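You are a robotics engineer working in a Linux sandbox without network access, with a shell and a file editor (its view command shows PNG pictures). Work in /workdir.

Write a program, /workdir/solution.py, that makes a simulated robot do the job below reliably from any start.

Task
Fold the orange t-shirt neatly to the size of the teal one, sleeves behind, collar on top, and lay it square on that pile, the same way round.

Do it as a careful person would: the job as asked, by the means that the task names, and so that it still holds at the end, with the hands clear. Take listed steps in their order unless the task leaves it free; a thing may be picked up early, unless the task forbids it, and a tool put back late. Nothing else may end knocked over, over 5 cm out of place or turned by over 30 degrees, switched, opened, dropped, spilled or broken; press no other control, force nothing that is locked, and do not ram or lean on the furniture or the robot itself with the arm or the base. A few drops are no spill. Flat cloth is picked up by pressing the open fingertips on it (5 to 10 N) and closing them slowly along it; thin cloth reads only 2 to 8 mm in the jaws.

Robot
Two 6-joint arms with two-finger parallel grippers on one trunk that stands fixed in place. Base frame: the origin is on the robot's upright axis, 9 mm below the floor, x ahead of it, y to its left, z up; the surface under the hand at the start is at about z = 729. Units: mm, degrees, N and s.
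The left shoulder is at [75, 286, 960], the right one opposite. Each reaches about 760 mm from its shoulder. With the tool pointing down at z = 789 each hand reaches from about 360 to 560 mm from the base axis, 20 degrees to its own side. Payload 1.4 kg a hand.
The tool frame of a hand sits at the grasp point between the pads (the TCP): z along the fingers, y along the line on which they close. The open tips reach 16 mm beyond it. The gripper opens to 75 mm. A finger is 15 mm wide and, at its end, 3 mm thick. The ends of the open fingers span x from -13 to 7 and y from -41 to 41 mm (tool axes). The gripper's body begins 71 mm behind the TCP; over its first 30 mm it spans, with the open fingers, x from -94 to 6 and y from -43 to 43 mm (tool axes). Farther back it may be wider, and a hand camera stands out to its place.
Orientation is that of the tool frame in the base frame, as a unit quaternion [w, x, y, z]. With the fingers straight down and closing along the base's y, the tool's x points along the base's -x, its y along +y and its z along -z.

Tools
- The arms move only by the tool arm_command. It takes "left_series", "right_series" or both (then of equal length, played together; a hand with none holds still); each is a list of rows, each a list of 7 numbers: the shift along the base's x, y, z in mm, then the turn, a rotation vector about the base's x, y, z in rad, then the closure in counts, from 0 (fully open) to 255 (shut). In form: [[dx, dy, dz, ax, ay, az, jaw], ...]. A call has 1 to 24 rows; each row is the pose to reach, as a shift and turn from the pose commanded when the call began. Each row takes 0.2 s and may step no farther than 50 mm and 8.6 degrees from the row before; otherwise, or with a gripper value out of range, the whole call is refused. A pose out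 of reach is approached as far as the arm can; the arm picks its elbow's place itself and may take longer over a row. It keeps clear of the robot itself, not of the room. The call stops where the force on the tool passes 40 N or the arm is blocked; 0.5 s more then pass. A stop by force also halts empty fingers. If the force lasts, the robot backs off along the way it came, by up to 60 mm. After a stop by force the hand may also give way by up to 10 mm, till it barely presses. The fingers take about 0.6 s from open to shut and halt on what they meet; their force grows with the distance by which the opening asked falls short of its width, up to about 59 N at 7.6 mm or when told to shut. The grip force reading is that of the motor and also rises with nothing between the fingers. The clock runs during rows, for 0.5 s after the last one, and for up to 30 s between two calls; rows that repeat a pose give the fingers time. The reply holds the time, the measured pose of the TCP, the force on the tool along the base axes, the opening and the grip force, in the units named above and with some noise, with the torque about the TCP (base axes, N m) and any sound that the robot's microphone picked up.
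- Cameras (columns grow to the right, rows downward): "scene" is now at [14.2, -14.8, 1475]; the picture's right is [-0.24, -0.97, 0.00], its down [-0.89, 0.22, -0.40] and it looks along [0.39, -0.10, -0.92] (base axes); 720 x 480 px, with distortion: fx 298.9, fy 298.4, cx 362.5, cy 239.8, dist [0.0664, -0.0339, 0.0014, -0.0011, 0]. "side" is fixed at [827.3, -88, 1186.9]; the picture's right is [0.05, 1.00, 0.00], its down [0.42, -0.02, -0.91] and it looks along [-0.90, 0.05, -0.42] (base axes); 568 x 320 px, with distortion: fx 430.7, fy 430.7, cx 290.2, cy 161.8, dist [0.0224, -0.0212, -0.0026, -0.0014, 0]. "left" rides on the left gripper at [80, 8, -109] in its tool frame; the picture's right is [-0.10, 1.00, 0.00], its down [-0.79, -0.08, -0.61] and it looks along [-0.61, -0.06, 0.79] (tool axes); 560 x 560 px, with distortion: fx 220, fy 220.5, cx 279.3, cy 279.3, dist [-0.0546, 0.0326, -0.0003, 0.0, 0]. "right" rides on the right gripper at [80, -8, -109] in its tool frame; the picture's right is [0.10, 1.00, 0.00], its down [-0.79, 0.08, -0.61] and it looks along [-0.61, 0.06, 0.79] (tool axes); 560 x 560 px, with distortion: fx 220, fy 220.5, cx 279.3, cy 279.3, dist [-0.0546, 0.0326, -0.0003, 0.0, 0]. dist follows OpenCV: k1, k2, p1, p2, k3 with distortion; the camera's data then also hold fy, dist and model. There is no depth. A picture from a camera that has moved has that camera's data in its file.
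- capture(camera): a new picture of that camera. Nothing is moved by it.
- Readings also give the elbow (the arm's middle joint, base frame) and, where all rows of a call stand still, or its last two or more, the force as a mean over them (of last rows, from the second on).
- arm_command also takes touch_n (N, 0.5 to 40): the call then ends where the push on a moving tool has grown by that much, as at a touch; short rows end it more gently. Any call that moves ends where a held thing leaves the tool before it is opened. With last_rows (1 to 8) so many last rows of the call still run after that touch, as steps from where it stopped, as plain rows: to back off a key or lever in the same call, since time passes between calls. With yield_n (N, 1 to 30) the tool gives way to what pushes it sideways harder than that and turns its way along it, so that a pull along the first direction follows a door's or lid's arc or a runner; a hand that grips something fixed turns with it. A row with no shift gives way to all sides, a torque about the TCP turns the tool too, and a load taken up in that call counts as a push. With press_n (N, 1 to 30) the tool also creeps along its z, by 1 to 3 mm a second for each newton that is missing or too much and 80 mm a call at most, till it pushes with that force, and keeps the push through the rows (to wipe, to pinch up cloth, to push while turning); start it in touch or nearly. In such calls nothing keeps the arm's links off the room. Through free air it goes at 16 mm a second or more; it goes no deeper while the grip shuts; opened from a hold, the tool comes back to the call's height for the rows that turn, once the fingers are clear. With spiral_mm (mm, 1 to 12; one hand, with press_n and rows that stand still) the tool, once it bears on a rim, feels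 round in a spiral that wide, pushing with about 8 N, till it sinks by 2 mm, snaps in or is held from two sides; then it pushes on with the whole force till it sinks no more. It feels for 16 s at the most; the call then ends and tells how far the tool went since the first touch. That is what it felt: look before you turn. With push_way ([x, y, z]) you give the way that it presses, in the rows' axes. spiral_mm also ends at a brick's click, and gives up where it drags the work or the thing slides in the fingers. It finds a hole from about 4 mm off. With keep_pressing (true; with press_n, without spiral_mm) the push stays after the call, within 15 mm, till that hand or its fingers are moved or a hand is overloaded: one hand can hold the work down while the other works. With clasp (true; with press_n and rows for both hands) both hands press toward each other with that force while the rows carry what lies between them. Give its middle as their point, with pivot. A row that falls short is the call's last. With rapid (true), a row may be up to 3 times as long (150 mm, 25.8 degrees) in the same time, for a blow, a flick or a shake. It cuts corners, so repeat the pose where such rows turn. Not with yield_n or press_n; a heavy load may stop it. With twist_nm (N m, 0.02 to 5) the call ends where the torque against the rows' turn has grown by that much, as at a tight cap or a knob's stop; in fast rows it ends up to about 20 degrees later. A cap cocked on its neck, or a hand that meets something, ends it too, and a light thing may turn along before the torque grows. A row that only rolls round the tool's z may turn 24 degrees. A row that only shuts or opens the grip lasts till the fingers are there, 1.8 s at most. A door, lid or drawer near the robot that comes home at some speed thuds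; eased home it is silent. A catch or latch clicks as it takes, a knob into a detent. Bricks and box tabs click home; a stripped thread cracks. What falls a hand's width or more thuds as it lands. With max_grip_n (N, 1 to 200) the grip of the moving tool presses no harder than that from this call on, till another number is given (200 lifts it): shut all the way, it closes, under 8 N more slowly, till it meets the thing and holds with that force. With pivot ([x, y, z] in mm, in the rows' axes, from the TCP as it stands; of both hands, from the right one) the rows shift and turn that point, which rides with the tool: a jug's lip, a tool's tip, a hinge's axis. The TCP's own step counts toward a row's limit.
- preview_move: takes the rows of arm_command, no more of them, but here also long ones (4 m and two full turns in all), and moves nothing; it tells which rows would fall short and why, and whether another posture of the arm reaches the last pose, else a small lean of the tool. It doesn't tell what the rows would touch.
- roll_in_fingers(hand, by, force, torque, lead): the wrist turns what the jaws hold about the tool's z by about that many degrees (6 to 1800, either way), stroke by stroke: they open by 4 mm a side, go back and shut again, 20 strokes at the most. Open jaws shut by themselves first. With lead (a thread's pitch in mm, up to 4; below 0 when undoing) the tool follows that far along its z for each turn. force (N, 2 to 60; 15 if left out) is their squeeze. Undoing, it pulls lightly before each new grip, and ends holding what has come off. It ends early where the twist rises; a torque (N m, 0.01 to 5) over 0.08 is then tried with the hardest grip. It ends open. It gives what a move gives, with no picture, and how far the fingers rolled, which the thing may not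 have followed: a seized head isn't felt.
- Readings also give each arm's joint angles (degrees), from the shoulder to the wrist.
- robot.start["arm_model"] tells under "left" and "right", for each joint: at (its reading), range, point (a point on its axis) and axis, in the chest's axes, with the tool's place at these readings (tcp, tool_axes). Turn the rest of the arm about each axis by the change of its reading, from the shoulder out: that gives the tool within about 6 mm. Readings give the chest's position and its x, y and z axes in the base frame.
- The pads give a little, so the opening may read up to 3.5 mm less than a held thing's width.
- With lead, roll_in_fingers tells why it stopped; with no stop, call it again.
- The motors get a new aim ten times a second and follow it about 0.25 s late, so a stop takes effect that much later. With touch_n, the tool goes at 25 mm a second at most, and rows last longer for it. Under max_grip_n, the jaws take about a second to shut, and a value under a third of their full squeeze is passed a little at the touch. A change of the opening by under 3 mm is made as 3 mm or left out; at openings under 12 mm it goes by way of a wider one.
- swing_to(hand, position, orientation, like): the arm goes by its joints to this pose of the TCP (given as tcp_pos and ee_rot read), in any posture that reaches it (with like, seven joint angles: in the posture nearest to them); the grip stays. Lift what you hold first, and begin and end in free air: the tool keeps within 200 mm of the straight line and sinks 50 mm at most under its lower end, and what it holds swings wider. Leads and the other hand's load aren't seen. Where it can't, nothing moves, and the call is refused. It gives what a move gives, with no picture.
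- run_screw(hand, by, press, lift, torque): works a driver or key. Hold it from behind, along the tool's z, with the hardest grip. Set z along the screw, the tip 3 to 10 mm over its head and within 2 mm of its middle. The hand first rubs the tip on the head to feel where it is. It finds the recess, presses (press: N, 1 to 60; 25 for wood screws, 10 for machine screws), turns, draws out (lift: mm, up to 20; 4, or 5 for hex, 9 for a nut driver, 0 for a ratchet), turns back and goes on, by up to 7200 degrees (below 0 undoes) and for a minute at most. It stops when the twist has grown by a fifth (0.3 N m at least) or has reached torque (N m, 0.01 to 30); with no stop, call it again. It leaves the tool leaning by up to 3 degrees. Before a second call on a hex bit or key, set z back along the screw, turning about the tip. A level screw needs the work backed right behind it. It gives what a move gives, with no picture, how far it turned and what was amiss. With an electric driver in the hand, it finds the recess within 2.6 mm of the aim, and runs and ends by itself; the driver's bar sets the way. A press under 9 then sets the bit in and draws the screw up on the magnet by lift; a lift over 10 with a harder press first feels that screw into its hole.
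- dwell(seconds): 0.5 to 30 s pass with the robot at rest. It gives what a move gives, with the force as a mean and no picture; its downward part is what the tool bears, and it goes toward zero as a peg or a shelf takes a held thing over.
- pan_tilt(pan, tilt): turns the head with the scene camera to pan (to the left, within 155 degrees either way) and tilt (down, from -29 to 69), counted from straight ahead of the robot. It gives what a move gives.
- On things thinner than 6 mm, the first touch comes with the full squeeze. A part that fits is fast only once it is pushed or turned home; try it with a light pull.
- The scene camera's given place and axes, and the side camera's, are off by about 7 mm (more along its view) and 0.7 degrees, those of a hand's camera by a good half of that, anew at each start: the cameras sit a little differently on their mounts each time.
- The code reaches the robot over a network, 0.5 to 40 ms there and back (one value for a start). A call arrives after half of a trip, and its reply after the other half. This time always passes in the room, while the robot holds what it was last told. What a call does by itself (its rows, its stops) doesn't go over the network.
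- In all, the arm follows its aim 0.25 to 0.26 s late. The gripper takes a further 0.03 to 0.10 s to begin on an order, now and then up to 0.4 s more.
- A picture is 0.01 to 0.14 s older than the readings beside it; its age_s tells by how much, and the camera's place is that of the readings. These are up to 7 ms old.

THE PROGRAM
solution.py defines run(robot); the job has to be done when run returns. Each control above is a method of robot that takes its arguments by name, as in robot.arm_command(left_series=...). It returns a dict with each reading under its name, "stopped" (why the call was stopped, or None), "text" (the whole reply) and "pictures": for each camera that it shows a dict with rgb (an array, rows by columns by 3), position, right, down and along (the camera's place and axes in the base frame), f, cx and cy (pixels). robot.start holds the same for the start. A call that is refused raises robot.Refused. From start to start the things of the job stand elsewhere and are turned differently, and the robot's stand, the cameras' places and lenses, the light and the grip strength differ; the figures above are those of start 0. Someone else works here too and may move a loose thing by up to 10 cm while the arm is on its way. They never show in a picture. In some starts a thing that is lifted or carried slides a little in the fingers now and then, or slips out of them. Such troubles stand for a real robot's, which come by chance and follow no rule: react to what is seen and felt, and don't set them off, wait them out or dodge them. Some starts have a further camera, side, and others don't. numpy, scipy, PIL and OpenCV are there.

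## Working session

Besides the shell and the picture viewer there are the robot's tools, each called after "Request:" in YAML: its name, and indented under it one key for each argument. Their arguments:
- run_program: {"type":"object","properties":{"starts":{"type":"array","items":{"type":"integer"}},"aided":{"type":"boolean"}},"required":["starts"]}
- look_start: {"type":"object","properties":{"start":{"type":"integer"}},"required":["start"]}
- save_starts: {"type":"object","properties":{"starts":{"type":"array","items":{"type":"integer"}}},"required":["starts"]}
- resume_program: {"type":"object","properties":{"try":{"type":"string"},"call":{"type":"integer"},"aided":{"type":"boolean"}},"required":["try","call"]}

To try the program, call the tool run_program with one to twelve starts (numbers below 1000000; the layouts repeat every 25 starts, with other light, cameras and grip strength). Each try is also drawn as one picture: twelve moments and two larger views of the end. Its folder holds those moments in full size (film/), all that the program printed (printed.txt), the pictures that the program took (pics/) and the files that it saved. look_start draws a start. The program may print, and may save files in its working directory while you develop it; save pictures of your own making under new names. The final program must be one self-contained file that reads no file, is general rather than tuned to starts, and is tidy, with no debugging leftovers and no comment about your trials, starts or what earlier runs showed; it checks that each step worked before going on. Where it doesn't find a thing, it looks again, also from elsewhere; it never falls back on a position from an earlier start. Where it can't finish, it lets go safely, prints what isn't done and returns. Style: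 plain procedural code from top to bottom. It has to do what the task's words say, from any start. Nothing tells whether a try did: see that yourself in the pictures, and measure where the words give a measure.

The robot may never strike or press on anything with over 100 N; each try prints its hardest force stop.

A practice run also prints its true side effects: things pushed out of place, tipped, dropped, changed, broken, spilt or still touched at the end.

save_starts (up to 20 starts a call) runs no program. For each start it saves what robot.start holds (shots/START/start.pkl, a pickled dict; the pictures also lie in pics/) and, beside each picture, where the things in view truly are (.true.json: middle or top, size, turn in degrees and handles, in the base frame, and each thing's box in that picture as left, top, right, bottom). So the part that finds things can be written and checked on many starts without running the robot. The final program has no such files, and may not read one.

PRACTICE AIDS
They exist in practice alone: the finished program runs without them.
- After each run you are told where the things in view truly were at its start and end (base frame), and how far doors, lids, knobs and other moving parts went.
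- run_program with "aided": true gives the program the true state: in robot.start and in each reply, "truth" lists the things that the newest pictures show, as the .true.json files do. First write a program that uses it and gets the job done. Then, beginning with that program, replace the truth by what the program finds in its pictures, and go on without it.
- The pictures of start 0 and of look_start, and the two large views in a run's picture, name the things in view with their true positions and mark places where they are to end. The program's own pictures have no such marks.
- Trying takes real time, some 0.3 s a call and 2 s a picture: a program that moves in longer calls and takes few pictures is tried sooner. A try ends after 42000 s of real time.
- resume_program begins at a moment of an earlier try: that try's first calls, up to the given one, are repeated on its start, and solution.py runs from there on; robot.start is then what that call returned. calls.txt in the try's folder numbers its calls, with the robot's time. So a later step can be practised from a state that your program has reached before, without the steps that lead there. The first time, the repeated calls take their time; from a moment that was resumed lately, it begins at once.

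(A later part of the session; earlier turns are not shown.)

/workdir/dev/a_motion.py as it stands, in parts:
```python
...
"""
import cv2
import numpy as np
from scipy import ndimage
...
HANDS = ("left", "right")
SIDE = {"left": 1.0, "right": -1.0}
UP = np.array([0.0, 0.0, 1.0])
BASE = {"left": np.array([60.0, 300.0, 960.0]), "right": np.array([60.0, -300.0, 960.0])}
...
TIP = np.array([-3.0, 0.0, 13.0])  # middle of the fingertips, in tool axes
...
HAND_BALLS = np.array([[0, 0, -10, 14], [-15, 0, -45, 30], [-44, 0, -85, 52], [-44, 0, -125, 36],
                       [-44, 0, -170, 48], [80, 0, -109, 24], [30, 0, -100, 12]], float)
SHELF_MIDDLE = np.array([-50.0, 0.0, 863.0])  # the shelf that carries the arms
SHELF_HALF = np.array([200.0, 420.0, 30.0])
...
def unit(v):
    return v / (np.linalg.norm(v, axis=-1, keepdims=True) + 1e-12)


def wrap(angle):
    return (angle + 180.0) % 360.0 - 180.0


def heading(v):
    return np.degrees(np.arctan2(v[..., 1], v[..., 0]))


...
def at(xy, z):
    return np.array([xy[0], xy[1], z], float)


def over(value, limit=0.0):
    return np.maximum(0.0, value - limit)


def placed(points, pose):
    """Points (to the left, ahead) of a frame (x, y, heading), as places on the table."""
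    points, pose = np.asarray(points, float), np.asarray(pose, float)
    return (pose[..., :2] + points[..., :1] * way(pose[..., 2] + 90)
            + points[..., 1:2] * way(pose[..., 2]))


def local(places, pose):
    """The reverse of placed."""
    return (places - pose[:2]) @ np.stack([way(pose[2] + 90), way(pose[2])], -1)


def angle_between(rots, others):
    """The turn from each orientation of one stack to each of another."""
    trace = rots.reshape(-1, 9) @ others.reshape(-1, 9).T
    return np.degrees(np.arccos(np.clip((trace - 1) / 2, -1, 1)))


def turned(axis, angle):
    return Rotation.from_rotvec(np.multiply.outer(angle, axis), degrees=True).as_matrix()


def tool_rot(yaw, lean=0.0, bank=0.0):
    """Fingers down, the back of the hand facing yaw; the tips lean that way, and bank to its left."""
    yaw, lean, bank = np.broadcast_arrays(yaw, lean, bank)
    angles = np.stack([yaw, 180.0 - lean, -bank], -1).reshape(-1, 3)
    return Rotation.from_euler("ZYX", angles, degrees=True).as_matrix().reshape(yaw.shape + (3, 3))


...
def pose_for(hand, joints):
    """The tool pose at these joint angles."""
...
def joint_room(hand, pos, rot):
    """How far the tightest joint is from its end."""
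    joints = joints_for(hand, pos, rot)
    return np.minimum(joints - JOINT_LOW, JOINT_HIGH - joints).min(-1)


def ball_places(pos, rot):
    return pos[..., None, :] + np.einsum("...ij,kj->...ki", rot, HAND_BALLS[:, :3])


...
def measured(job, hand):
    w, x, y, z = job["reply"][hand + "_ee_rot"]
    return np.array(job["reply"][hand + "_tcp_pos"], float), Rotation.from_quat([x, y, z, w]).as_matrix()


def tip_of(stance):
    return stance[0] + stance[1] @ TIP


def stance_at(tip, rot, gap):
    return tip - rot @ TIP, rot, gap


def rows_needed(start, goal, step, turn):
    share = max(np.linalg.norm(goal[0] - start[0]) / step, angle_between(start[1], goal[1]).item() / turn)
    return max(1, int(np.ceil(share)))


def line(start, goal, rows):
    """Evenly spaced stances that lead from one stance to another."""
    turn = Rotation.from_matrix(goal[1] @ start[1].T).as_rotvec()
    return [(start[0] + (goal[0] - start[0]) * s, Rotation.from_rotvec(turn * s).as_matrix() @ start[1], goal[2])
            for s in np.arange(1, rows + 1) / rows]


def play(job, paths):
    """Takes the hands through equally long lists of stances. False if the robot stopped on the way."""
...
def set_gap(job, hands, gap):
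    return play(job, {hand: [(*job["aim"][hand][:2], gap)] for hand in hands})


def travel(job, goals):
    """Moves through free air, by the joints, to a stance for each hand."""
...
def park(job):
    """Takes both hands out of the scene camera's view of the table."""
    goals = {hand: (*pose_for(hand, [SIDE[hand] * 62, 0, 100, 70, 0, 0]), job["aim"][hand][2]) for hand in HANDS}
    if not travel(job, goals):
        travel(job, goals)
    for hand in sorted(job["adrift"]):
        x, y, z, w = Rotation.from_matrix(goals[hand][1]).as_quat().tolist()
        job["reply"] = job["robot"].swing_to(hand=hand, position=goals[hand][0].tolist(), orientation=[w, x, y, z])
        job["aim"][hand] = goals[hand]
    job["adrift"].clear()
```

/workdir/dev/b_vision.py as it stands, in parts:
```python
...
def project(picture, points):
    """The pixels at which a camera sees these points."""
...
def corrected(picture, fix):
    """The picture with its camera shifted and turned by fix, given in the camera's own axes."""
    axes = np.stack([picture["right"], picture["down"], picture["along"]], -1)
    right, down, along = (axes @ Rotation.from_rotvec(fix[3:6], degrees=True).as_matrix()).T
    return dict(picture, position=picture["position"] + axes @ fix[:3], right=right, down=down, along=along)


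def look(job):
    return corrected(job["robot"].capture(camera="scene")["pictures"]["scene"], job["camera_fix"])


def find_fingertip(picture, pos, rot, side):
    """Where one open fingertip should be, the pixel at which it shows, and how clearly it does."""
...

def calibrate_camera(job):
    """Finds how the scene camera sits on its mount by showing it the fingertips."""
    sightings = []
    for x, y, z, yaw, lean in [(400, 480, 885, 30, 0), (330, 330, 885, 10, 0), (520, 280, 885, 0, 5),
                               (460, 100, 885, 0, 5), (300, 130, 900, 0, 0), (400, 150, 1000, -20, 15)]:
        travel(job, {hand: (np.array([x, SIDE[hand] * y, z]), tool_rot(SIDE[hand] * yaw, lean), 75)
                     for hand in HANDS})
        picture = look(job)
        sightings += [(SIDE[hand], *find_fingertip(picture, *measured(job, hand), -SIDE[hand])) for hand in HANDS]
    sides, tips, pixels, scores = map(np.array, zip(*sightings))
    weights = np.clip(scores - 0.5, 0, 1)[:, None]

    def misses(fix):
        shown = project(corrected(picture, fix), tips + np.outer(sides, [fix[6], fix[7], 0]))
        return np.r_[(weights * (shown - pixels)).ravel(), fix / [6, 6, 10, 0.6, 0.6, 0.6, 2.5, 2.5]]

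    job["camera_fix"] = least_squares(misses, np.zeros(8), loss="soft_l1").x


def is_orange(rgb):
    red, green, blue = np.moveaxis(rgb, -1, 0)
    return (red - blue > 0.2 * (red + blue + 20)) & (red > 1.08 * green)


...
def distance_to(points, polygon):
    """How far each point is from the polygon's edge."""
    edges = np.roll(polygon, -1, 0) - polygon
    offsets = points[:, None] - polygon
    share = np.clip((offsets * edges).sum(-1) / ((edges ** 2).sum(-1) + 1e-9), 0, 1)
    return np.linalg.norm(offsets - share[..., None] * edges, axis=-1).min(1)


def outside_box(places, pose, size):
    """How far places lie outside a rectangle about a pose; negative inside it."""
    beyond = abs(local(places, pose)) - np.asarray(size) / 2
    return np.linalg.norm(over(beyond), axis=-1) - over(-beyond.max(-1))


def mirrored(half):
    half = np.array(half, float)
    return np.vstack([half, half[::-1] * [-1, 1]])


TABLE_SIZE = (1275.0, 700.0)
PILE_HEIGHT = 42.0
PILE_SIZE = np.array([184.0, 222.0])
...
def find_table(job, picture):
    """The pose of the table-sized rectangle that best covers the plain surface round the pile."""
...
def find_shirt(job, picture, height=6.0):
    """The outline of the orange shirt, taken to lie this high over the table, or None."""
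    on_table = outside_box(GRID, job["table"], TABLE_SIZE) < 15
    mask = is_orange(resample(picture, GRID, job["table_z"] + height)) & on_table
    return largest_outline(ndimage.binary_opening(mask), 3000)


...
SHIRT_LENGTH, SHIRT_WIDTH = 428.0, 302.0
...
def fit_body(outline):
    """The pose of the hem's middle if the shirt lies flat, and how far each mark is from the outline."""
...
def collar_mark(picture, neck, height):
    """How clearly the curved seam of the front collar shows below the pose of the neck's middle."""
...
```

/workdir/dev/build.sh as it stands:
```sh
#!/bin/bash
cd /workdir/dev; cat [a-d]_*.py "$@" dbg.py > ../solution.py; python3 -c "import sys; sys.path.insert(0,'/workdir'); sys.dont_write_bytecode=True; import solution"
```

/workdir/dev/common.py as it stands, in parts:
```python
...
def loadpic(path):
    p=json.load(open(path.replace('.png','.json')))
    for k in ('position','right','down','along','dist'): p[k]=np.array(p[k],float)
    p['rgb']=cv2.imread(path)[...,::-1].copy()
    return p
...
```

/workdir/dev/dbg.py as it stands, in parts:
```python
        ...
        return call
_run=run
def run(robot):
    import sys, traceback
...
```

```bash
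cd /workdir/dev; cp ../tmp/m.png ../tmp/a.png 2>/dev/null
python3 - <<'E'
s=open('b_vision.py').read()
a=s.index('def calibrate_camera'); b=s.index('def is_orange')
open('b_vision.py','w').write(s[:a]+s[b:]+'''

def find_corners(outline):
    """The outline's outward corners and, for each, the direction that leads into the cloth."""
    ahead, behind = (unit(np.roll(outline, shift, 0) - outline) for shift in (14, -14))
    sharpness = ndimage.gaussian_filter1d((ahead * behind).sum(-1), 1.5, mode="wrap")
    inward = unit(ahead + behind)
    peaks = (sharpness > -0.72) & (sharpness == ndimage.maximum_filter1d(sharpness, 17, mode="wrap"))
    return [(outline[k], inward[k]) for k in np.flatnonzero(peaks)
            if depth_in(outline, outline[k] + 8 * inward[k]) > 0]


def depth_in(outline, place):
    return cv2.pointPolygonTest(outline.astype(np.float32), place.tolist(), True)


def find_hem(outline):
    """The pose of the straight, square-ended edge that looks most like the hem, and its length; or None."""
    corners = [corner for corner, _ in find_corners(outline)]
    best_miss, best = 14.0, None
    for one, other in itertools.permutations(corners, 2):
        length = np.linalg.norm(one - other)
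        pose = np.r_[(one + other) / 2, heading(one - other) - 90]
        if not 230 < length < 335 or depth_in(outline, placed([0, 70], pose)) < 25:
            continue
        marks = mirrored([(0.1, 0), (0.25, 0), (0.4, 0), (0.5, 35), (0.5, 70), (0.5, 105)]) * [length, 1]
        miss = distance_to(placed(marks, pose), outline).mean() + abs(length - SHIRT_WIDTH) / 12
        if miss < best_miss:
            best_miss, best = miss, (pose, length)
    return best


def edge_along(outline, pose, u, far):
    """Where the line at u of this frame meets the outline at its near or far end (as v)."""
    points = local(outline, pose)
    crossing = points[abs(points[:, 0] - u) < abs(points[:, 0] - u).min() + 3, 1]
    return crossing.max() if far else crossing.min()


def sides_at(outline, pose, levels):
    """The right and left edge (as u) of the outline at each level v of this frame."""
    u, v = local(outline, pose).T
    bands = [u[abs(v - level) < abs(v - level).min() + 4] for level in levels]
    return np.array([(band.min(), band.max()) for band in bands])
''')
s=open('a_motion.py').read().replace('import cv2\n','import itertools\n\nimport cv2\n'); open('a_motion.py','w').write(s)
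E
cat > c_hands.py <<'E'


# ---------------------------------------------------------------- handling cloth
# A route is a list of points (u, v, height over the table) for a fingertip, in the frame of a pose.

def every(*values):
    """All combinations of the values, one to a row."""
    return np.stack(np.meshgrid(*values), -1).reshape(-1, len(values)).astype(float)


WRIST_ANGLES = every(np.arange(-49, 106, 7), np.arange(-36, 37, 12), np.arange(-110, 111, 10))
WRIST_TURNS = tool_rot(0, WRIST_ANGLES[:, 0], WRIST_ANGLES[:, 1]) @ turned(UP, WRIST_ANGLES[:, 2])
GRIP_YAWS, GRIP_LEANS = every(np.arange(-180, 180, 5), np.arange(-35, 46, 5)).T
GRIP_ROTS = tool_rot(GRIP_YAWS, GRIP_LEANS)
LAY_POSES = every(np.arange(200, 801, 20), np.arange(-500, 501, 20), np.arange(-180, 180, 5))


def above(job, place, height):
    return at(place, job["table_z"] + height)


def strain(job, hand, tip, rots):
    """A penalty for orientations that bring a joint near its end or the hand near shelf, table or pile."""
    pos = tip - rots @ TIP
    balls, radii = ball_places(pos, rots), HAND_BALLS[:, 3]
    shelf = np.linalg.norm(over(abs(balls - SHELF_MIDDLE), SHELF_HALF), axis=-1) - radii
    ground = job["table_z"] + PILE_HEIGHT * (outside_box(balls[..., :2], job["pile"], PILE_SIZE) < radii)
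    height = (balls[..., 2] - radii - ground)[..., 2:]
    return 40 * over(4, joint_room(hand, pos, rots)) + 20 * over(24, shelf.min(-1)) + 20 * over(4, height.min(-1))


def reachable_path(job, hand, wishes):
    """Stances that follow the wished fingertip places exactly and their orientations as well as the arm can."""
    rots, cost, layers = job["aim"][hand][1][None], np.zeros(1), []
    for tip, wished, _ in wishes:
        options = np.concatenate([turned(UP, heading(tip - BASE[hand])) @ WRIST_TURNS, wished[None]])
        own = strain(job, hand, tip, options) + angle_between(options, wished)[:, 0]
        best = np.argsort(own)[:350]
        step = angle_between(options[best], rots)
        total = cost + 0.08 * step ** 2 + 5 * over(step, 20)
        rots, cost = options[best], total.min(1) + own[best]
        layers.append((rots, total.argmin(1)))
    choice, path = cost.argmin(), []
    for (tip, _, gap), (rots, before) in zip(wishes[::-1], layers[::-1]):
        path.insert(0, stance_at(tip, rots[choice], gap))
        choice = before[choice]
    return path


def carry(job, waypoints, steps):
    """Takes the fingertips through waypoints (place, wished orientation), each leg at its step per row."""
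    wishes = {hand: [(tip_of(job["aim"][hand]), *job["aim"][hand][1:])] for hand in waypoints}
    for leg, step in enumerate(steps):
        goals = {hand: (*points[leg], job["aim"][hand][2]) for hand, points in waypoints.items()}
        count = max(rows_needed(wishes[hand][-1], goals[hand], step, 12) for hand in goals)
        for hand in goals:
            wishes[hand] += line(wishes[hand][-1], goals[hand], count)
    return play(job, {hand: reachable_path(job, hand, path[1:]) for hand, path in wishes.items()})


def holds(job, hand):
    return job["aim"][hand][2] == 0 and job["reply"][hand + "_grip_width"] > 0.6


def follow(job, pose, routes, rots, steps):
    """Carries the cloth along routes. False if a hand lost it or was stopped."""
    waypoints = {hand: [(above(job, placed(point, pose), point[2]), rots[hand]) for point in route]
                 for hand, route in routes.items()}
    return carry(job, waypoints, steps) and all(holds(job, hand) for hand in routes)


def choose_grips(job, spots, weight):
    """For each hand's (place, heading to close along): the cost and the grips (place, orientation)."""
    options = []
    for hand, (place, axis) in spots.items():
        cost = (strain(job, hand, above(job, place, 0), GRIP_ROTS) + strain(job, hand, above(job, place, 50), GRIP_ROTS)
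                + weight * abs(wrap(2 * (GRIP_YAWS + 90 - axis))) / 2 + 0.02 * GRIP_LEANS ** 2
                + 0.1 * abs(wrap(GRIP_YAWS + SIDE[hand] * 50)))
        best = np.argsort(cost)[:120]
        rots = GRIP_ROTS[best]
        options.append((cost[best], rots, ball_places(above(job, place, 0) - rots @ TIP, rots)))
    total = options[0][0]
    if len(spots) == 2:
        apart = np.linalg.norm(options[0][2][:, None, :, None] - options[1][2][None, :, None], axis=-1)
        room = (apart - HAND_BALLS[:, 3, None] - HAND_BALLS[:, 3]).min((2, 3))
        total = (total[:, None] + options[1][0] + 10 * over(50, room)
                 + crossing_cost(spots["left"][0], spots["right"][0], 140))
    picks = np.unravel_index(total.argmin(), total.shape)
    return total.min(), {hand: (spots[hand][0], option[1][k]) for hand, option, k in zip(spots, options, picks)}


def grips_for(job, spots, weight):
    """Gives one or two spots to the hands that suit them best, in the spots' order. None if out of reach."""
    cost, grips = min((choose_grips(job, dict(zip(hands, spots)), weight)
                       for hands in itertools.permutations(HANDS, len(spots))), key=lambda choice: choice[0])
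    return grips if cost < 260 else None


def crossing_cost(left, right, room=210):
    """A penalty for places of the two hands at which one comes near or across the other's arm."""
    cost = 0
    for hand, own, other in (("left", left, right), ("right", right, left)):
        arm = unit(own - BASE[hand][:2])
        apart = other - own
        aside = SIDE[hand] * (arm[..., 1] * apart[..., 0] - arm[..., 0] * apart[..., 1])
        cost = cost + 3 * over(room, aside + 0.5 * over((arm * apart).sum(-1)))
    return cost


def reach_cost(hand, places, height=None):
    """A penalty for places where a hand can hardly hold cloth at this height, or (no height) pinch it."""
    far = 590 if height is None else np.interp(height, [0, 100, 240, 430, 560], [670, 720, 745, 725, 660])
    distance = np.linalg.norm(places - BASE[hand][:2], axis=-1)
    near = 275 if height is None else 245
    return (0.3 * over(distance, far - 60) + 2 * over(distance, far) + 6 * over(distance, far + 30)
            + 3 * over(near, places[..., 0]) + 2 * over(near, distance))


def pinch_cost(one, other):
    """A penalty for two places that the hands can hardly pinch together."""
    return np.minimum(*(reach_cost("left", left) + reach_cost("right", right) + crossing_cost(left, right)
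                        for left, right in ((one, other), (other, one))))


def free_room(job, places):
    """How far places are from the table's edge and from the pile."""
    return np.minimum(-outside_box(places, job["table"], TABLE_SIZE), outside_box(places, job["pile"], PILE_SIZE))


def lay_cost(job, routes, footprint):
    """The cost, for each of LAY_POSES, of the hands' routes and of the cloth's footprint (u, v, weight)."""
    cost = np.zeros(len(LAY_POSES))
    for point in footprint:
        room = free_room(job, placed(point, LAY_POSES))
        cost += point[2] * (0.15 * over(50, room) + over(15, room))
    for points in zip(*routes.values()):
        places = {hand: placed(point, LAY_POSES) for hand, point in zip(routes, points)}
        cost += sum(reach_cost(hand, places[hand], point[2]) for hand, point in zip(routes, points)) / 2
        if len(places) == 2:
            cost += crossing_cost(places["left"], places["right"]) / 2
    return cost + sum(3 * over(30, free_room(job, place)) for place in places.values())


def ground_at(job, place):
    return PILE_HEIGHT if outside_box(place, job["pile"], PILE_SIZE) < 10 else 0.0


def pinch(job, grips, gap, outline):
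    """Presses the open fingertips on the cloth and shuts them. True if every hand holds it."""
    hover = {}
    for hand, (place, rot) in grips.items():
        tip = above(job, place, 135)
        options = np.concatenate([turned(UP, heading(tip - BASE[hand])) @ WRIST_TURNS, rot[None]])
        best = np.argmin(strain(job, hand, tip, options) + angle_between(options, rot)[:, 0])
        hover[hand] = stance_at(tip, options[best], gap)
    if not travel(job, hover) or has_moved(job, outline):
        park(job)
        return False
    waypoints = {}
    for hand, (place, rot) in grips.items():
        waypoints[hand] = [(above(job, place, ground_at(job, place) + height), rot) for height in (50, 24)]
    pressed = {}
    for hand, (place, rot) in grips.items():
        give = 19 * (np.linalg.norm(place - BASE[hand][:2]) / 450) ** 2  # of the soft arm, under about 7 N
        pressed[hand] = [stance_at(above(job, place, ground_at(job, place) + height), rot, gap)
                         for height in (16, 9, 3, 3 - give / 2, 3 - give)]
    if carry(job, waypoints, [45, 26]) and play(job, pressed) and set_gap(job, grips, 0):
        if all(holds(job, hand) for hand in grips):
            return True
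    let_go(job, grips)
    return False


def has_moved(job, outline):
    """Whether the shirt now shows where it did not lie before."""
    now = find_shirt(job, look(job))
    return now is not None and np.mean([depth_in(outline, place) < -8 for place in now[::5]]) > 0.08


def let_go(job, hands, gap=32):
    """Opens the hands, draws them up out of the cloth and parks both arms."""
    set_gap(job, hands, gap)
    waypoints = {}
    for hand in hands:
        tip, rot = tip_of(job["aim"][hand]), job["aim"][hand][1]
        clear = tip + 60 * unit(UP - rot[:, 2])
        waypoints[hand] = [(clear, rot), (np.maximum(clear, [290, -np.inf, job["table_z"] + 170]), rot)]
    carry(job, waypoints, [25, 60])
    park(job)
E
cat > d_steps.py <<'E'


# ---------------------------------------------------------------- getting to know the place

def search(job, find):
    """Looks for something, turning the head if it doesn't show straight ahead. Gives it and the picture."""
    for pan, tilt in [(0, 60), (-35, 60), (35, 60), (0, 45), (-70, 55), (70, 55)]:
        if job["head"] != (pan, tilt):
            job["reply"] = job["robot"].pan_tilt(pan=pan, tilt=tilt)
            job["head"] = (pan, tilt)
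        picture = look(job)
        found = find(job, picture)
        if found is not None:
            break
    return found, picture


def feel_table(job, outline):
    """Finds the table's height by lowering a hand on a bare spot until it is held up."""
    spots = every(np.arange(320, 561, 20), np.arange(-500, 501, 20))
    room = np.minimum(free_room(job, spots), [-depth_in(outline, spot) for spot in spots])
    costs = np.array([abs(np.linalg.norm(spots - BASE[hand][:2], axis=-1) - 440) + 5 * over(100, room) for hand in HANDS])
    which, k = np.unravel_index(costs.argmin(), costs.shape)
    hand, spot = HANDS[which], spots[k]
    rot = tool_rot(heading(spot - BASE[hand][:2]), 15)
    travel(job, {hand: stance_at(above(job, spot, 140), rot, 30)})
    play(job, {hand: [stance_at(above(job, spot, height), rot, 30) for height in (100, 65, 45, 36, 28, 20, 12)]})
    for start in range(4, -60, -16):
        play(job, {hand: [stance_at(above(job, spot, height), rot, 30) for height in (start, start - 8)]})
        reached = tip_of(measured(job, hand))[2]
        if job["reply"]["stopped"] or reached > tip_of(job["aim"][hand])[2] + 12:
            job["table_z"] = reached - 5
            break
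    let_go(job, [hand])


def calibrate_camera(job, outline):
    """Finds how the scene camera sits on its mount by showing it the fingertips over the table."""
    sightings = []
    for x, y, yaw in [(400, 580, 35), (340, 350, 10), (570, 290, 0), (490, 110, 0), (310, 130, 0)]:
        places = {hand: np.array([x, SIDE[hand] * y]) for hand in HANDS}
        rots = {hand: tool_rot(SIDE[hand] * yaw, np.interp(x, [400, 570], [0, 15])) for hand in HANDS}
        high = {hand: stance_at(above(job, places[hand], 145), rots[hand], 75) for hand in HANDS}
        travel(job, high)
        picture = look(job)
        sightings += [find_fingertip(picture, *measured(job, hand), -SIDE[hand]) for hand in HANDS]
        low = {hand: stance_at(above(job, places[hand], 70), rots[hand], 75)
               for hand in HANDS if depth_in(outline, places[hand]) < -70}
        if low:
            play(job, {hand: line(high[hand], low[hand], 3) for hand in low})
            picture = look(job)
            sightings += [find_fingertip(picture, *measured(job, hand), -SIDE[hand]) for hand in low]
            travel(job, high)
    park(job)
    tips, pixels, scores = map(np.array, zip(*sightings))
    weights = np.clip(scores - 0.5, 0, 1)[:, None]

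    def misses(fix):
        return np.r_[(weights * (project(corrected(picture, fix), tips) - pixels)).ravel(),
                     fix / [6, 6, 10, 0.6, 0.6, 0.6]]

    job["camera_fix"] = least_squares(misses, np.zeros(6), loss="soft_l1").x


def survey(job):
    """Finds the pile, the table and its height. Gives what is missing, or None."""
    for calibrated in (False, True):
        job["pile"], picture = search(job, find_pile)
        if job["pile"] is None:
            return "the pile of folded shirts was not found"
        job["table"] = find_table(job, picture)
        if not calibrated:
            outline, _ = search(job, find_shirt)
            if outline is None:
                return "the orange t-shirt was not found"
            feel_table(job, outline)
            calibrate_camera(job, outline)
    return None


# ---------------------------------------------------------------- spreading the shirt out

def turned_grips(grips, direction):
    """The grips' orientations once the line from the second grip to the first has this heading."""
    (first, _), (second, _) = grips.values()
    return {hand: turned(UP, direction - heading(first - second)) @ rot for hand, (_, rot) in grips.items()}


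def lift_taut(job, grips, height):
    """Lifts two grips over the table and draws them apart until the cloth is taut. Gives their span, or None."""
    left, right = (grips[hand][0] for hand in HANDS)
    span = np.linalg.norm(left - right) - 15
    poses = every(np.arange(400, 561, 20), np.arange(-120, 121, 20), np.arange(-20, 21, 5))
    edge = sum(over(60 + outside_box(placed([u, 0], poses), job["table"], TABLE_SIZE)) for u in (-220, 0, 220))
    pose = poses[np.argmin(edge + np.linalg.norm((poses - [460, 0, 0]) * [1, 1, 4], axis=-1) ** 2 / 150)]
    raised = {hand: [(above(job, place, rise), rot) for rise in (60, 160)] for hand, (place, rot) in grips.items()}
    rots = turned_grips({hand: grips[hand] for hand in HANDS}, pose[2] + 90)
    for hand in HANDS:
        raised[hand].append((above(job, placed([SIDE[hand] * span / 2, 0], pose), height), rots[hand]))
    holding = carry(job, raised, [35, 55, 70])
    while holding and span < 600:
        reached = np.linalg.norm(tip_of(measured(job, "left")) - tip_of(measured(job, "right")))
        if span - reached > 22:
            return reached - 0.35 * (span - reached)
        span += 40
        holding = follow(job, pose, {hand: [(SIDE[hand] * span / 2, 0, height)] for hand in HANDS}, rots, [40])
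    return None


def trail_out(job, hand):
    """Lifts the shirt by one hand and lays it down drawn out, so that each hand can reach an end."""
    route = [(0, 330, 560), (0, 400, 500), (0, 40, 70), (0, 0, 15)]
    cost = lay_cost(job, {hand: route}, [(0, 450, 2), (70, 250, 1), (-70, 250, 1)])
    pose = LAY_POSES[np.argmin(cost + pinch_cost(LAY_POSES[:, :2], placed([0, 430], LAY_POSES)))]
    tip, rot = tip_of(job["aim"][hand]), tool_rot(heading(pose[:2] - BASE[hand][:2]), 15)
    rise = (*local(tip[:2], pose), max(200, tip[2] - job["table_z"]))
    follow(job, pose, {hand: [rise] + route}, {hand: rot}, [50, 70, 30, 55, 25])
    let_go(job, [hand])


def set_down(job):
    """After a slip or a stop: lays down what is still held and parks the arms."""
    holding = [hand for hand in HANDS if holds(job, hand)][:1]
    idle = [hand for hand in HANDS if hand not in holding]
    if not holding:
        let_go(job, [hand for hand in HANDS if job["aim"][hand][2] == 0] or HANDS)
        return
    let_go(job, idle)
    trail_out(job, holding[0])


def drag_routes(hands, span, drop, run):
    """Routes on which cloth that hangs down by drop is laid flat behind the hands; the first is on the left."""
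    profile = [(run, drop + 45), (run - 10, drop), (60, 55), (30, 18), (0, 12)]
    return {hand: [(side * span / 2, v, height) for v, height in profile] for hand, side in zip(hands, (1, -1))}


def hanging_length(job):
    """How far the shirt hangs down from the hands, as the scene camera sees it."""
    picture = look(job)
    left, right = (tip_of(measured(job, hand)) for hand in HANDS)
    drops = np.arange(0.0, 500, 5)
    sheet = np.linspace(left, right, 60) - drops[:, None, None] * UP
    pixels = project(picture, sheet).astype(np.float32)
    cloth = is_orange(cv2.remap(picture["rgb"], pixels[..., 0], pixels[..., 1], cv2.INTER_LINEAR).astype(float))
    return np.clip(drops[cloth.sum(1) > 2].max(initial=0), 300, 460)


def spread_by_corners(job, outline):
    """Shakes the shirt out by two far-apart corners, other than the two it was last laid down by."""
    spots = [(corner + job["bite"] * inward, heading(inward)) for corner, inward in find_corners(outline)]
    spots = [spot for spot in spots if outside_box(spot[0], job["table"], TABLE_SIZE) < -15]

    def worth(pair):
        repeated = all(any(np.linalg.norm(spot[0] - place) < 70 for place in job["laid_by"]) for spot in pair)
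        return np.linalg.norm(pair[0][0] - pair[1][0]) - 300 * repeated

    pairs = sorted(itertools.combinations(spots, 2), key=worth, reverse=True)
    pairs = [pair for pair in pairs if worth(pair) > max(150, 0.75 * worth(pairs[0]))]
    grips = next(filter(None, (grips_for(job, pair, 0.3) for pair in pairs)), None)
    if grips is None:
        return draw_nearer(job, outline)
    if not pinch(job, grips, 34, outline):
        return False
    span = lift_taut(job, grips, 480)
    if span is None:
        set_down(job)
        return False
    drop = hanging_length(job)
    choices = []
    for hands, run in itertools.product(itertools.permutations(grips), (drop - 110, drop - 50, drop + 10)):
        routes = drag_routes(hands, span, drop, run)
        ends = [placed([u, min(run + 30, drop)], LAY_POSES) for u in (150, -150)]
        cost = (lay_cost(job, routes, [(u, v, 1) for u in (160, 0, -160) for v in (run / 2, run + 20)])
                + pinch_cost(*ends) + 0.5 * (drop - run))
        choices.append((cost.min(), LAY_POSES[cost.argmin()], routes))
    return lay_down(job, grips, *min(choices, key=lambda choice: choice[0])[1:], [60, 20, 50, 30, 20])


def lay_down(job, grips, pose, routes, steps):
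    """Follows two routes, the first of which is on the pose's left, and lets go."""
    rots = turned_grips({hand: grips[hand] for hand in routes}, pose[2] + 90)
    if not follow(job, pose, routes, rots, steps):
        set_down(job)
        return False
    job["laid_by"] = [placed(route[-1], pose) for route in routes.values()]
    let_go(job, HANDS)
    return True


def draw_nearer(job, outline):
    """Takes the outermost bit of the shirt that one hand can reach and trails it out between the arms."""
    middle = outline.mean(0)
    for edge in sorted(outline[::8], key=lambda place: -np.linalg.norm(place - middle)):
        inward = unit(middle - edge)
        place = edge + job["bite"] * inward
        grips = free_room(job, place) > 15 and grips_for(job, [(place, heading(inward))], 0.3)
        if grips:
            if not pinch(job, grips, 34, outline):
                return False
            job["laid_by"] = []
            trail_out(job, *grips)
            return True
    return False


def spread_by_hem(job, outline, hem, length, turn_over):
    """Lays the shirt flat by its hem's corners. turn_over is None if either side may come up."""
    spots = []
    for u in (length / 2 - job["bite"] - 4, job["bite"] + 4 - length / 2):
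        spots.append((placed([u, edge_along(outline, hem, u, False) + job["bite"] - HEM_BITE], hem), hem[2]))
    grips = grips_for(job, spots, 1.0)
    if grips is None:
        return draw_nearer(job, outline)
    if not pinch(job, grips, 28, outline):
        return False
    span = lift_taut(job, grips, 500)
    if span is None:
        set_down(job)
        return False
    kept = tuple(grips)
    orders = {None: [kept, kept[::-1]], False: [kept], True: [kept[::-1]]}[turn_over]
    footprint = ([(u, v, 2) for u in (150, -150) for v in (0, 130, 260, 400)]
                 + [(0, 430, 2), (0, 200, 2), (240, 330, 0.4), (-240, 330, 0.4)])
    folding = np.minimum(*(pinch_cost(placed([side * FOLD_AT_HEM, 10], LAY_POSES),
                                      placed([side * FOLD_AT_SHOULDER, 390], LAY_POSES)) for side in (1, -1)))
    again = pinch_cost(placed([135, 0], LAY_POSES), placed([-135, 0], LAY_POSES))
    choices = []
    for hands, run in itertools.product(orders, (330, 370, 410, 450, 490)):
        routes = drag_routes(hands, span, SHIRT_LENGTH + 10, run)
        cost = lay_cost(job, routes, footprint) + (490 - run) ** 2 / 150
        cost += folding + (1.0 if turn_over is None else 0.2) * again
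        choices.append((cost.min(), LAY_POSES[cost.argmin()], routes))
    return lay_down(job, grips, *min(choices, key=lambda choice: choice[0])[1:], [60, 20, 50, 30, 20])


# ---------------------------------------------------------------- folding

HEM_BITE = 6
FOLD_AT_HEM, FOLD_AT_SHOULDER = 84.0, 110.0  # the first fold's distance from the middle line
SWING = [(195, 190), (155, 135)]


def fold_sides(job, outline, body):
    """Lifts the shirt by one side's fold line and lays it down so that both sides come to lie beneath.

    Gives the heading of the collar afterwards, or None.
    """
    choices = []
    for side in (1, -1):
        top, hem = side * FOLD_AT_SHOULDER, side * FOLD_AT_HEM
        ends = [placed([top, min(edge_along(outline, body, top, True), 410) - job["bite"]], body),
                placed([hem, edge_along(outline, body, hem, False) + job["bite"]], body)]
        choices.append((pinch_cost(*ends), side, ends))
    _, side, ends = min(choices, key=lambda choice: choice[0])
    grips = grips_for(job, [(end, body[2] + 90) for end in ends], 2.0)
    if grips is None:
        spread_by_hem(job, outline, body, SHIRT_WIDTH, False)
        return None
    if not pinch(job, grips, 32, outline):
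        return None
    span = lift_taut(job, grips, 420)
    if span is None:
        set_down(job)
        return None
    profiles = np.array([[(width - 110, 410), (width - 110, 355), (width + 30, turn + 15), (width + 50, turn),
                          (width + 20, turn - 40), (40, 35), (0, 12)] for width, turn in SWING], float)
    halves = np.sqrt(span ** 2 - ((profiles[0] - profiles[1]) ** 2).sum(-1)) / 2
    routes = {hand: np.c_[end * side * halves, profile] for hand, end, profile in zip(grips, (1, -1), profiles)}
    routes = dict(list(routes.items())[::side])
    cost = lay_cost(job, routes, [(u, v, 2) for u in (215, 70, -70, -215) for v in (0, 190)])
    middles, collars = placed([0, 90], LAY_POSES), LAY_POSES[:, 2] + side * 90
    cost += np.min([transfer_cost(job, hand, turn, middles, collars) for hand in HANDS for turn in (90, -90)], 0)
    pose = LAY_POSES[cost.argmin()]
    return pose[2] + side * 90 if lay_down(job, grips, pose, routes, [50, 14, 30, 20, 25, 30, 20]) else None


def transfer_cost(job, hand, turn, middles, collars):
    """A penalty for taking a strip from these places to the pile with the hand turned so from its collar."""
    cost = 2 * over(np.linalg.norm(middles - BASE[hand][:2], axis=-1), 450) + reach_cost(hand, middles)
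    near, far = placed([[0, -100], [0, 110]], job["pile"])
    for place, collar in ((middles, collars), (near, job["pile"][2]), (far, job["pile"][2])):
        cost = cost + 8 * over(abs(wrap(collar + turn - heading(place - BASE[hand][:2]))), 100)
    return cost + reach_cost(hand, near, 60) + reach_cost(hand, far, 290)


def measure_strip(outline, collar):
    """The pose of the strip's collar end, and its widths over the part that will be on top."""
    pose = np.r_[outline.mean(0), collar]
    levels = np.arange(-215.0, -39, 25)
    for _ in range(2):
        pose[:2] = placed([0, local(outline, pose)[:, 1].max()], pose)
        slope, offset = np.polyfit(levels, sides_at(outline, pose, levels).mean(1), 1)
        pose = np.r_[placed([offset, 0], pose), pose[2] + np.degrees(np.arctan(slope))]
    return pose, np.ptp(sides_at(outline, pose, levels), axis=1)


HALF_GAP = 60


def fold_onto_pile(job, outline, strip):
    """Lifts the strip by its middle, which folds it in half, and lays it on the pile with the hem beneath."""
    middle = placed([0, -PILE_SIZE[1]], strip)
    hand, turn = min(itertools.product(HANDS, (90, -90)), key=lambda pair: transfer_cost(job, *pair, middle, strip[2]))
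    cost = (strain(job, hand, above(job, middle, 0), GRIP_ROTS) + strain(job, hand, above(job, middle, 50), GRIP_ROTS)
            + 2 * abs(wrap(GRIP_YAWS - strip[2] - turn)) + abs(GRIP_LEANS))
    rot = GRIP_ROTS[cost.argmin()]
    if not pinch(job, {hand: (middle, rot)}, HALF_GAP, outline):
        return False
    square = turned(UP, job["pile"][2] - strip[2]) @ rot
    waypoints = [(above(job, middle, height), rot) for height in (120, 320)]
    for v, height in [(125, 275), (125, 245), (95, 200), (-70, 45), (-100, 22)]:
        place = np.maximum(placed([0, v], job["pile"]), [165 + (height - 22) * 0.8 * (height < 100), -np.inf])
        waypoints.append((above(job, place, PILE_HEIGHT + height), square))
    if not carry(job, {hand: waypoints}, [30, 35, 35, 6, 25, 30, 20]) or not holds(job, hand):
        set_down(job)
        return False
    let_go(job, [hand], 45)
    return True


def run(robot):
    job = {"robot": robot, "reply": robot.start, "adrift": set(), "camera_fix": np.zeros(6), "head": None,
           "table_z": 729.0, "laid_by": [], "bite": 12.0}
    job["aim"] = {hand: (*measured(job, hand), 75) for hand in HANDS}
    park(job)
    print(survey(job), job["table_z"], job["pile"], job["table"], job["camera_fix"])
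    collar = None
    for _ in range(12):
        outline, picture = search(job, find_shirt)
        if collar is not None:
            strip, widths = measure_strip(find_shirt(job, picture, 12), collar)
            print("STEP strip", widths, collar_mark(picture, np.r_[placed([0, -10], strip), strip[2]], job["table_z"] + 15))
            if fold_onto_pile(job, outline, strip):
                break
            continue
        body, misses = fit_body(outline)
        hem = find_hem(outline)
        mark = collar_mark(picture, np.r_[placed([0, 417], body), body[2]], job["table_z"] + 6)
        print("STEP", np.percentile(misses, [75, 100]), "curl", round(4 * misses[-1]), "mark %.1f" % mark, hem)
        if np.percentile(misses, 75) < 9 and misses.max() < 30 and misses[-1] < 12:
            if mark > 1.6:
                collar = fold_sides(job, outline, body)
                done = collar is not None
            else:
                done = spread_by_hem(job, outline, body, SHIRT_WIDTH, True)
        elif hem:
            done = spread_by_hem(job, outline, *hem, None)
        else:
            done = spread_by_corners(job, outline)
        job["bite"] = 12.0 if done else min(job["bite"] + 5, 27)
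    outline = local(find_shirt(job, look(job), PILE_HEIGHT + 18), job["pile"])
    print("STEP end", outline.min(0), outline.max(0))
E
python3 - <<'E'
s=open('a_motion.py').read()
s=s.replace('''    """Takes both hands out of the scene camera's view of the table."""
    goals = {hand: (*pose_for(hand, [SIDE[hand] * 62, 0, 100, 70, 0, 0]), job["aim"][hand][2]) for hand in HANDS}''','''    """Takes the open hands out of the scene camera's view of the table."""
    goals = {hand: (*pose_for(hand, [SIDE[hand] * 62, 0, 100, 70, 0, 0]), job["aim"][hand][2])
             for hand in HANDS if job["aim"][hand][2] > 0}''').replace('sorted(job["adrift"]):','sorted(job["adrift"] & set(goals)):').replace('''    job["adrift"].clear()''','''        job["adrift"].remove(hand)''')
open('a_motion.py','w').write(s)
s=open('dbg.py').read()
s=s.replace("_run=run\n","""def _wrap(name,show):
    f=globals()[name]
    def g(*a,**k):
        if show is None: print('>>',name)
        r=f(*a,**k)
        if show: print('<<',name,show(a,r))
        return r
    globals()[name]=g
for _n in ['spread_by_corners','spread_by_hem','draw_nearer','set_down','fold_sides','fold_onto_pile']: _wrap(_n,None)
_wrap('pinch',lambda a,r:' '.join(['%s %s yaw%.0f lean%.0f'%(h[0],p.round(),heading(R[:,1])-90,np.degrees(np.arcsin(-R[2,0]))) for h,(p,R) in a[1].items()]+[str(r)]))
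_wrap('lift_taut',lambda a,r:r and round(r)); _wrap('hanging_length',lambda a,r:r); _wrap('has_moved',lambda a,r:r)
_wrap('lay_down',lambda a,r:'%s %s run %.0f %s'%(a[2],list(a[3])[0],list(a[3].values())[0][0][1],r))
_run=run
""")
open('dbg.py','w').write(s)
E
cat > fake.py <<'E'
"""dry run: kinematic fake robot, replays pictures"""
import sys,pickle,glob,os,time; sys.path.insert(0,'/workdir'); sys.dont_write_bytecode=True
import numpy as np, solution as s
from common import loadpic
from scipy.spatial.transform import Rotation
fs=sorted(glob.glob('/workdir/runs/014_start25/pics/*scene.png'))
class R:
    class Refused(Exception): pass
    def __init__(r):
        r.p={h:(np.array([270,s.SIDE[h]*120,980.]),s.tool_rot(0),75) for h in s.HANDS}; r.t=0; r.k=0; r.pics=[loadpic(fs[i]) for i in (1,8,9,10,12)]; r.start=r.rep()
    def rep(r):
        d={'text':'clock','stopped':None,'clock':r.t}
        a,b=r.p['left'][0],r.p['right'][0]; ex=max(0,np.linalg.norm(a-b)-[450,300,390,999,999][r.k])*(r.p['left'][2]==0 and r.p['right'][2]==0)
        for h,(p,Rm,g) in r.p.items():
            x,y,z,w=Rotation.from_matrix(Rm).as_quat(); p=p-s.SIDE[h]*s.unit(a-b)*ex/2
            d.update({h+'_tcp_pos':[p[0],p[1],max(p[2],745)],h+'_ee_rot':[w,x,y,z],h+'_grip_width':max(g,2),h+'_wrist_force':[0,0,0]})
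        return d
    def arm_command(r,rapid=False,**k):
        op=False
        for h in s.HANDS:
            if h+'_series' in k:
                rows=np.array(k[h+'_series']); p,Rm,g=r.p[h]; Rs=Rotation.from_rotvec(rows[:,3:6]).as_matrix()@Rm
                m=s.joint_room(h,p+rows[:,:3],Rs).min()
                if m<0: print('LIMIT',h,m)
                r.p[h]=(p+rows[-1,:3],Rs[-1],75*(1-rows[-1,6]/255)); op|=g==0 and r.p[h][2]>0
        r.k=min(4,r.k+op); r.t+=.5+.2*len(rows); return r.rep()
    def pan_tilt(r,**k): return r.rep()
    def dwell(r,**k): return r.rep()
    def capture(r,camera): return {'pictures':{camera:r.pics[r.k]}}
os.chdir('/workdir/tmp'); t=time.time(); s.run(R()); print('cpu',time.time()-t)
E
./build.sh && python3 fake.py && grep -v "^#" ../tmp/log.txt | tail -40
```

```text
orkdir/solution.py", line 66, in local
    return (places - pose[:2]) @ np.stack([way(pose[2] + 90), way(pose[2])], -1)
                     ~~~~^^^^
TypeError: 'NoneType' object is not subscriptable

cpu 4.466050624847412
the pile of folded shirts was not found 728.2194213935496 None [479.9 -93.4  -2. ] [10.9 -6.3  2.7  0.9  1.3 -0. ]
STEP [114.9 243.8] curl 412 mark 0.7 None
>> spread_by_corners
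Traceback (most recent call last):
  File "/workdir/solution.py", line 1010, in run
    try: _run(_Spy(robot))
         ~~~~^^^^^^^^^^^^^
  File "/workdir/solution.py", line 973, in run
    done = spread_by_corners(job, outline)
  File "/workdir/solution.py", line 997, in g
    r=f(*a,**k)
  File "/workdir/solution.py", line 783, in spread_by_corners
    grips = next(filter(None, (grips_for(job, pair, 0.3) for pair in pairs)), None)
  File "/workdir/solution.py", line 783, in <genexpr>
    grips = next(filter(None, (grips_for(job, pair, 0.3) for pair in pairs)), None)
                               ~~~~~~~~~^^^^^^^^^^^^^^^^
  File "/workdir/solution.py", line 528, in grips_for
    cost, grips = min((choose_grips(job, dict(zip(hands, spots)), weight)
                  ~~~^^^^^^^^^^^^^^^^^^^^^^^^^^^^^^^^^^^^^^^^^^^^^^^^^^^^
  File "/workdir/solution.py", line 528, in <genexpr>
    cost, grips = min((choose_grips(job, dict(zip(hands, spots)), weight)
                       ~~~~~~~~~~~~^^^^^^^^^^^^^^^^^^^^^^^^^^^^^^^^^^^^^^
  File "/workdir/solution.py", line 510, in choose_grips
    cost = (strain(job, hand, above(job, place, 0), GRIP_ROTS) + strain(job, hand, above(job, place, 50), GRIP_ROTS)
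            ~~~~~~^^^^^^^^^^^^^^^^^^^^^^^^^^^^^^^^^^^^^^^^^^^^
  File "/workdir/solution.py", line 461, in strain
    ground = job["table_z"] + PILE_HEIGHT * (outside_box(balls[..., :2], job["pile"], PILE_SIZE) < radii)
                                             ~~~~~~~~~~~^^^^^^^^^^^^^^^^^^^^^^^^^^^^^^^^^^^^^^^^
  File "/workdir/solution.py", line 300, in outside_box
    beyond = abs(local(places, pose)) - np.asarray(size) / 2
                 ~~~~~^^^^^^^^^^^^^^
  File "/workdir/solution.py", line 66, in local
    return (places - pose[:2]) @ np.stack([way(pose[2] + 90), way(pose[2])], -1)
                     ~~~~^^^^
TypeError: 'NoneType' object is not subscriptable
```

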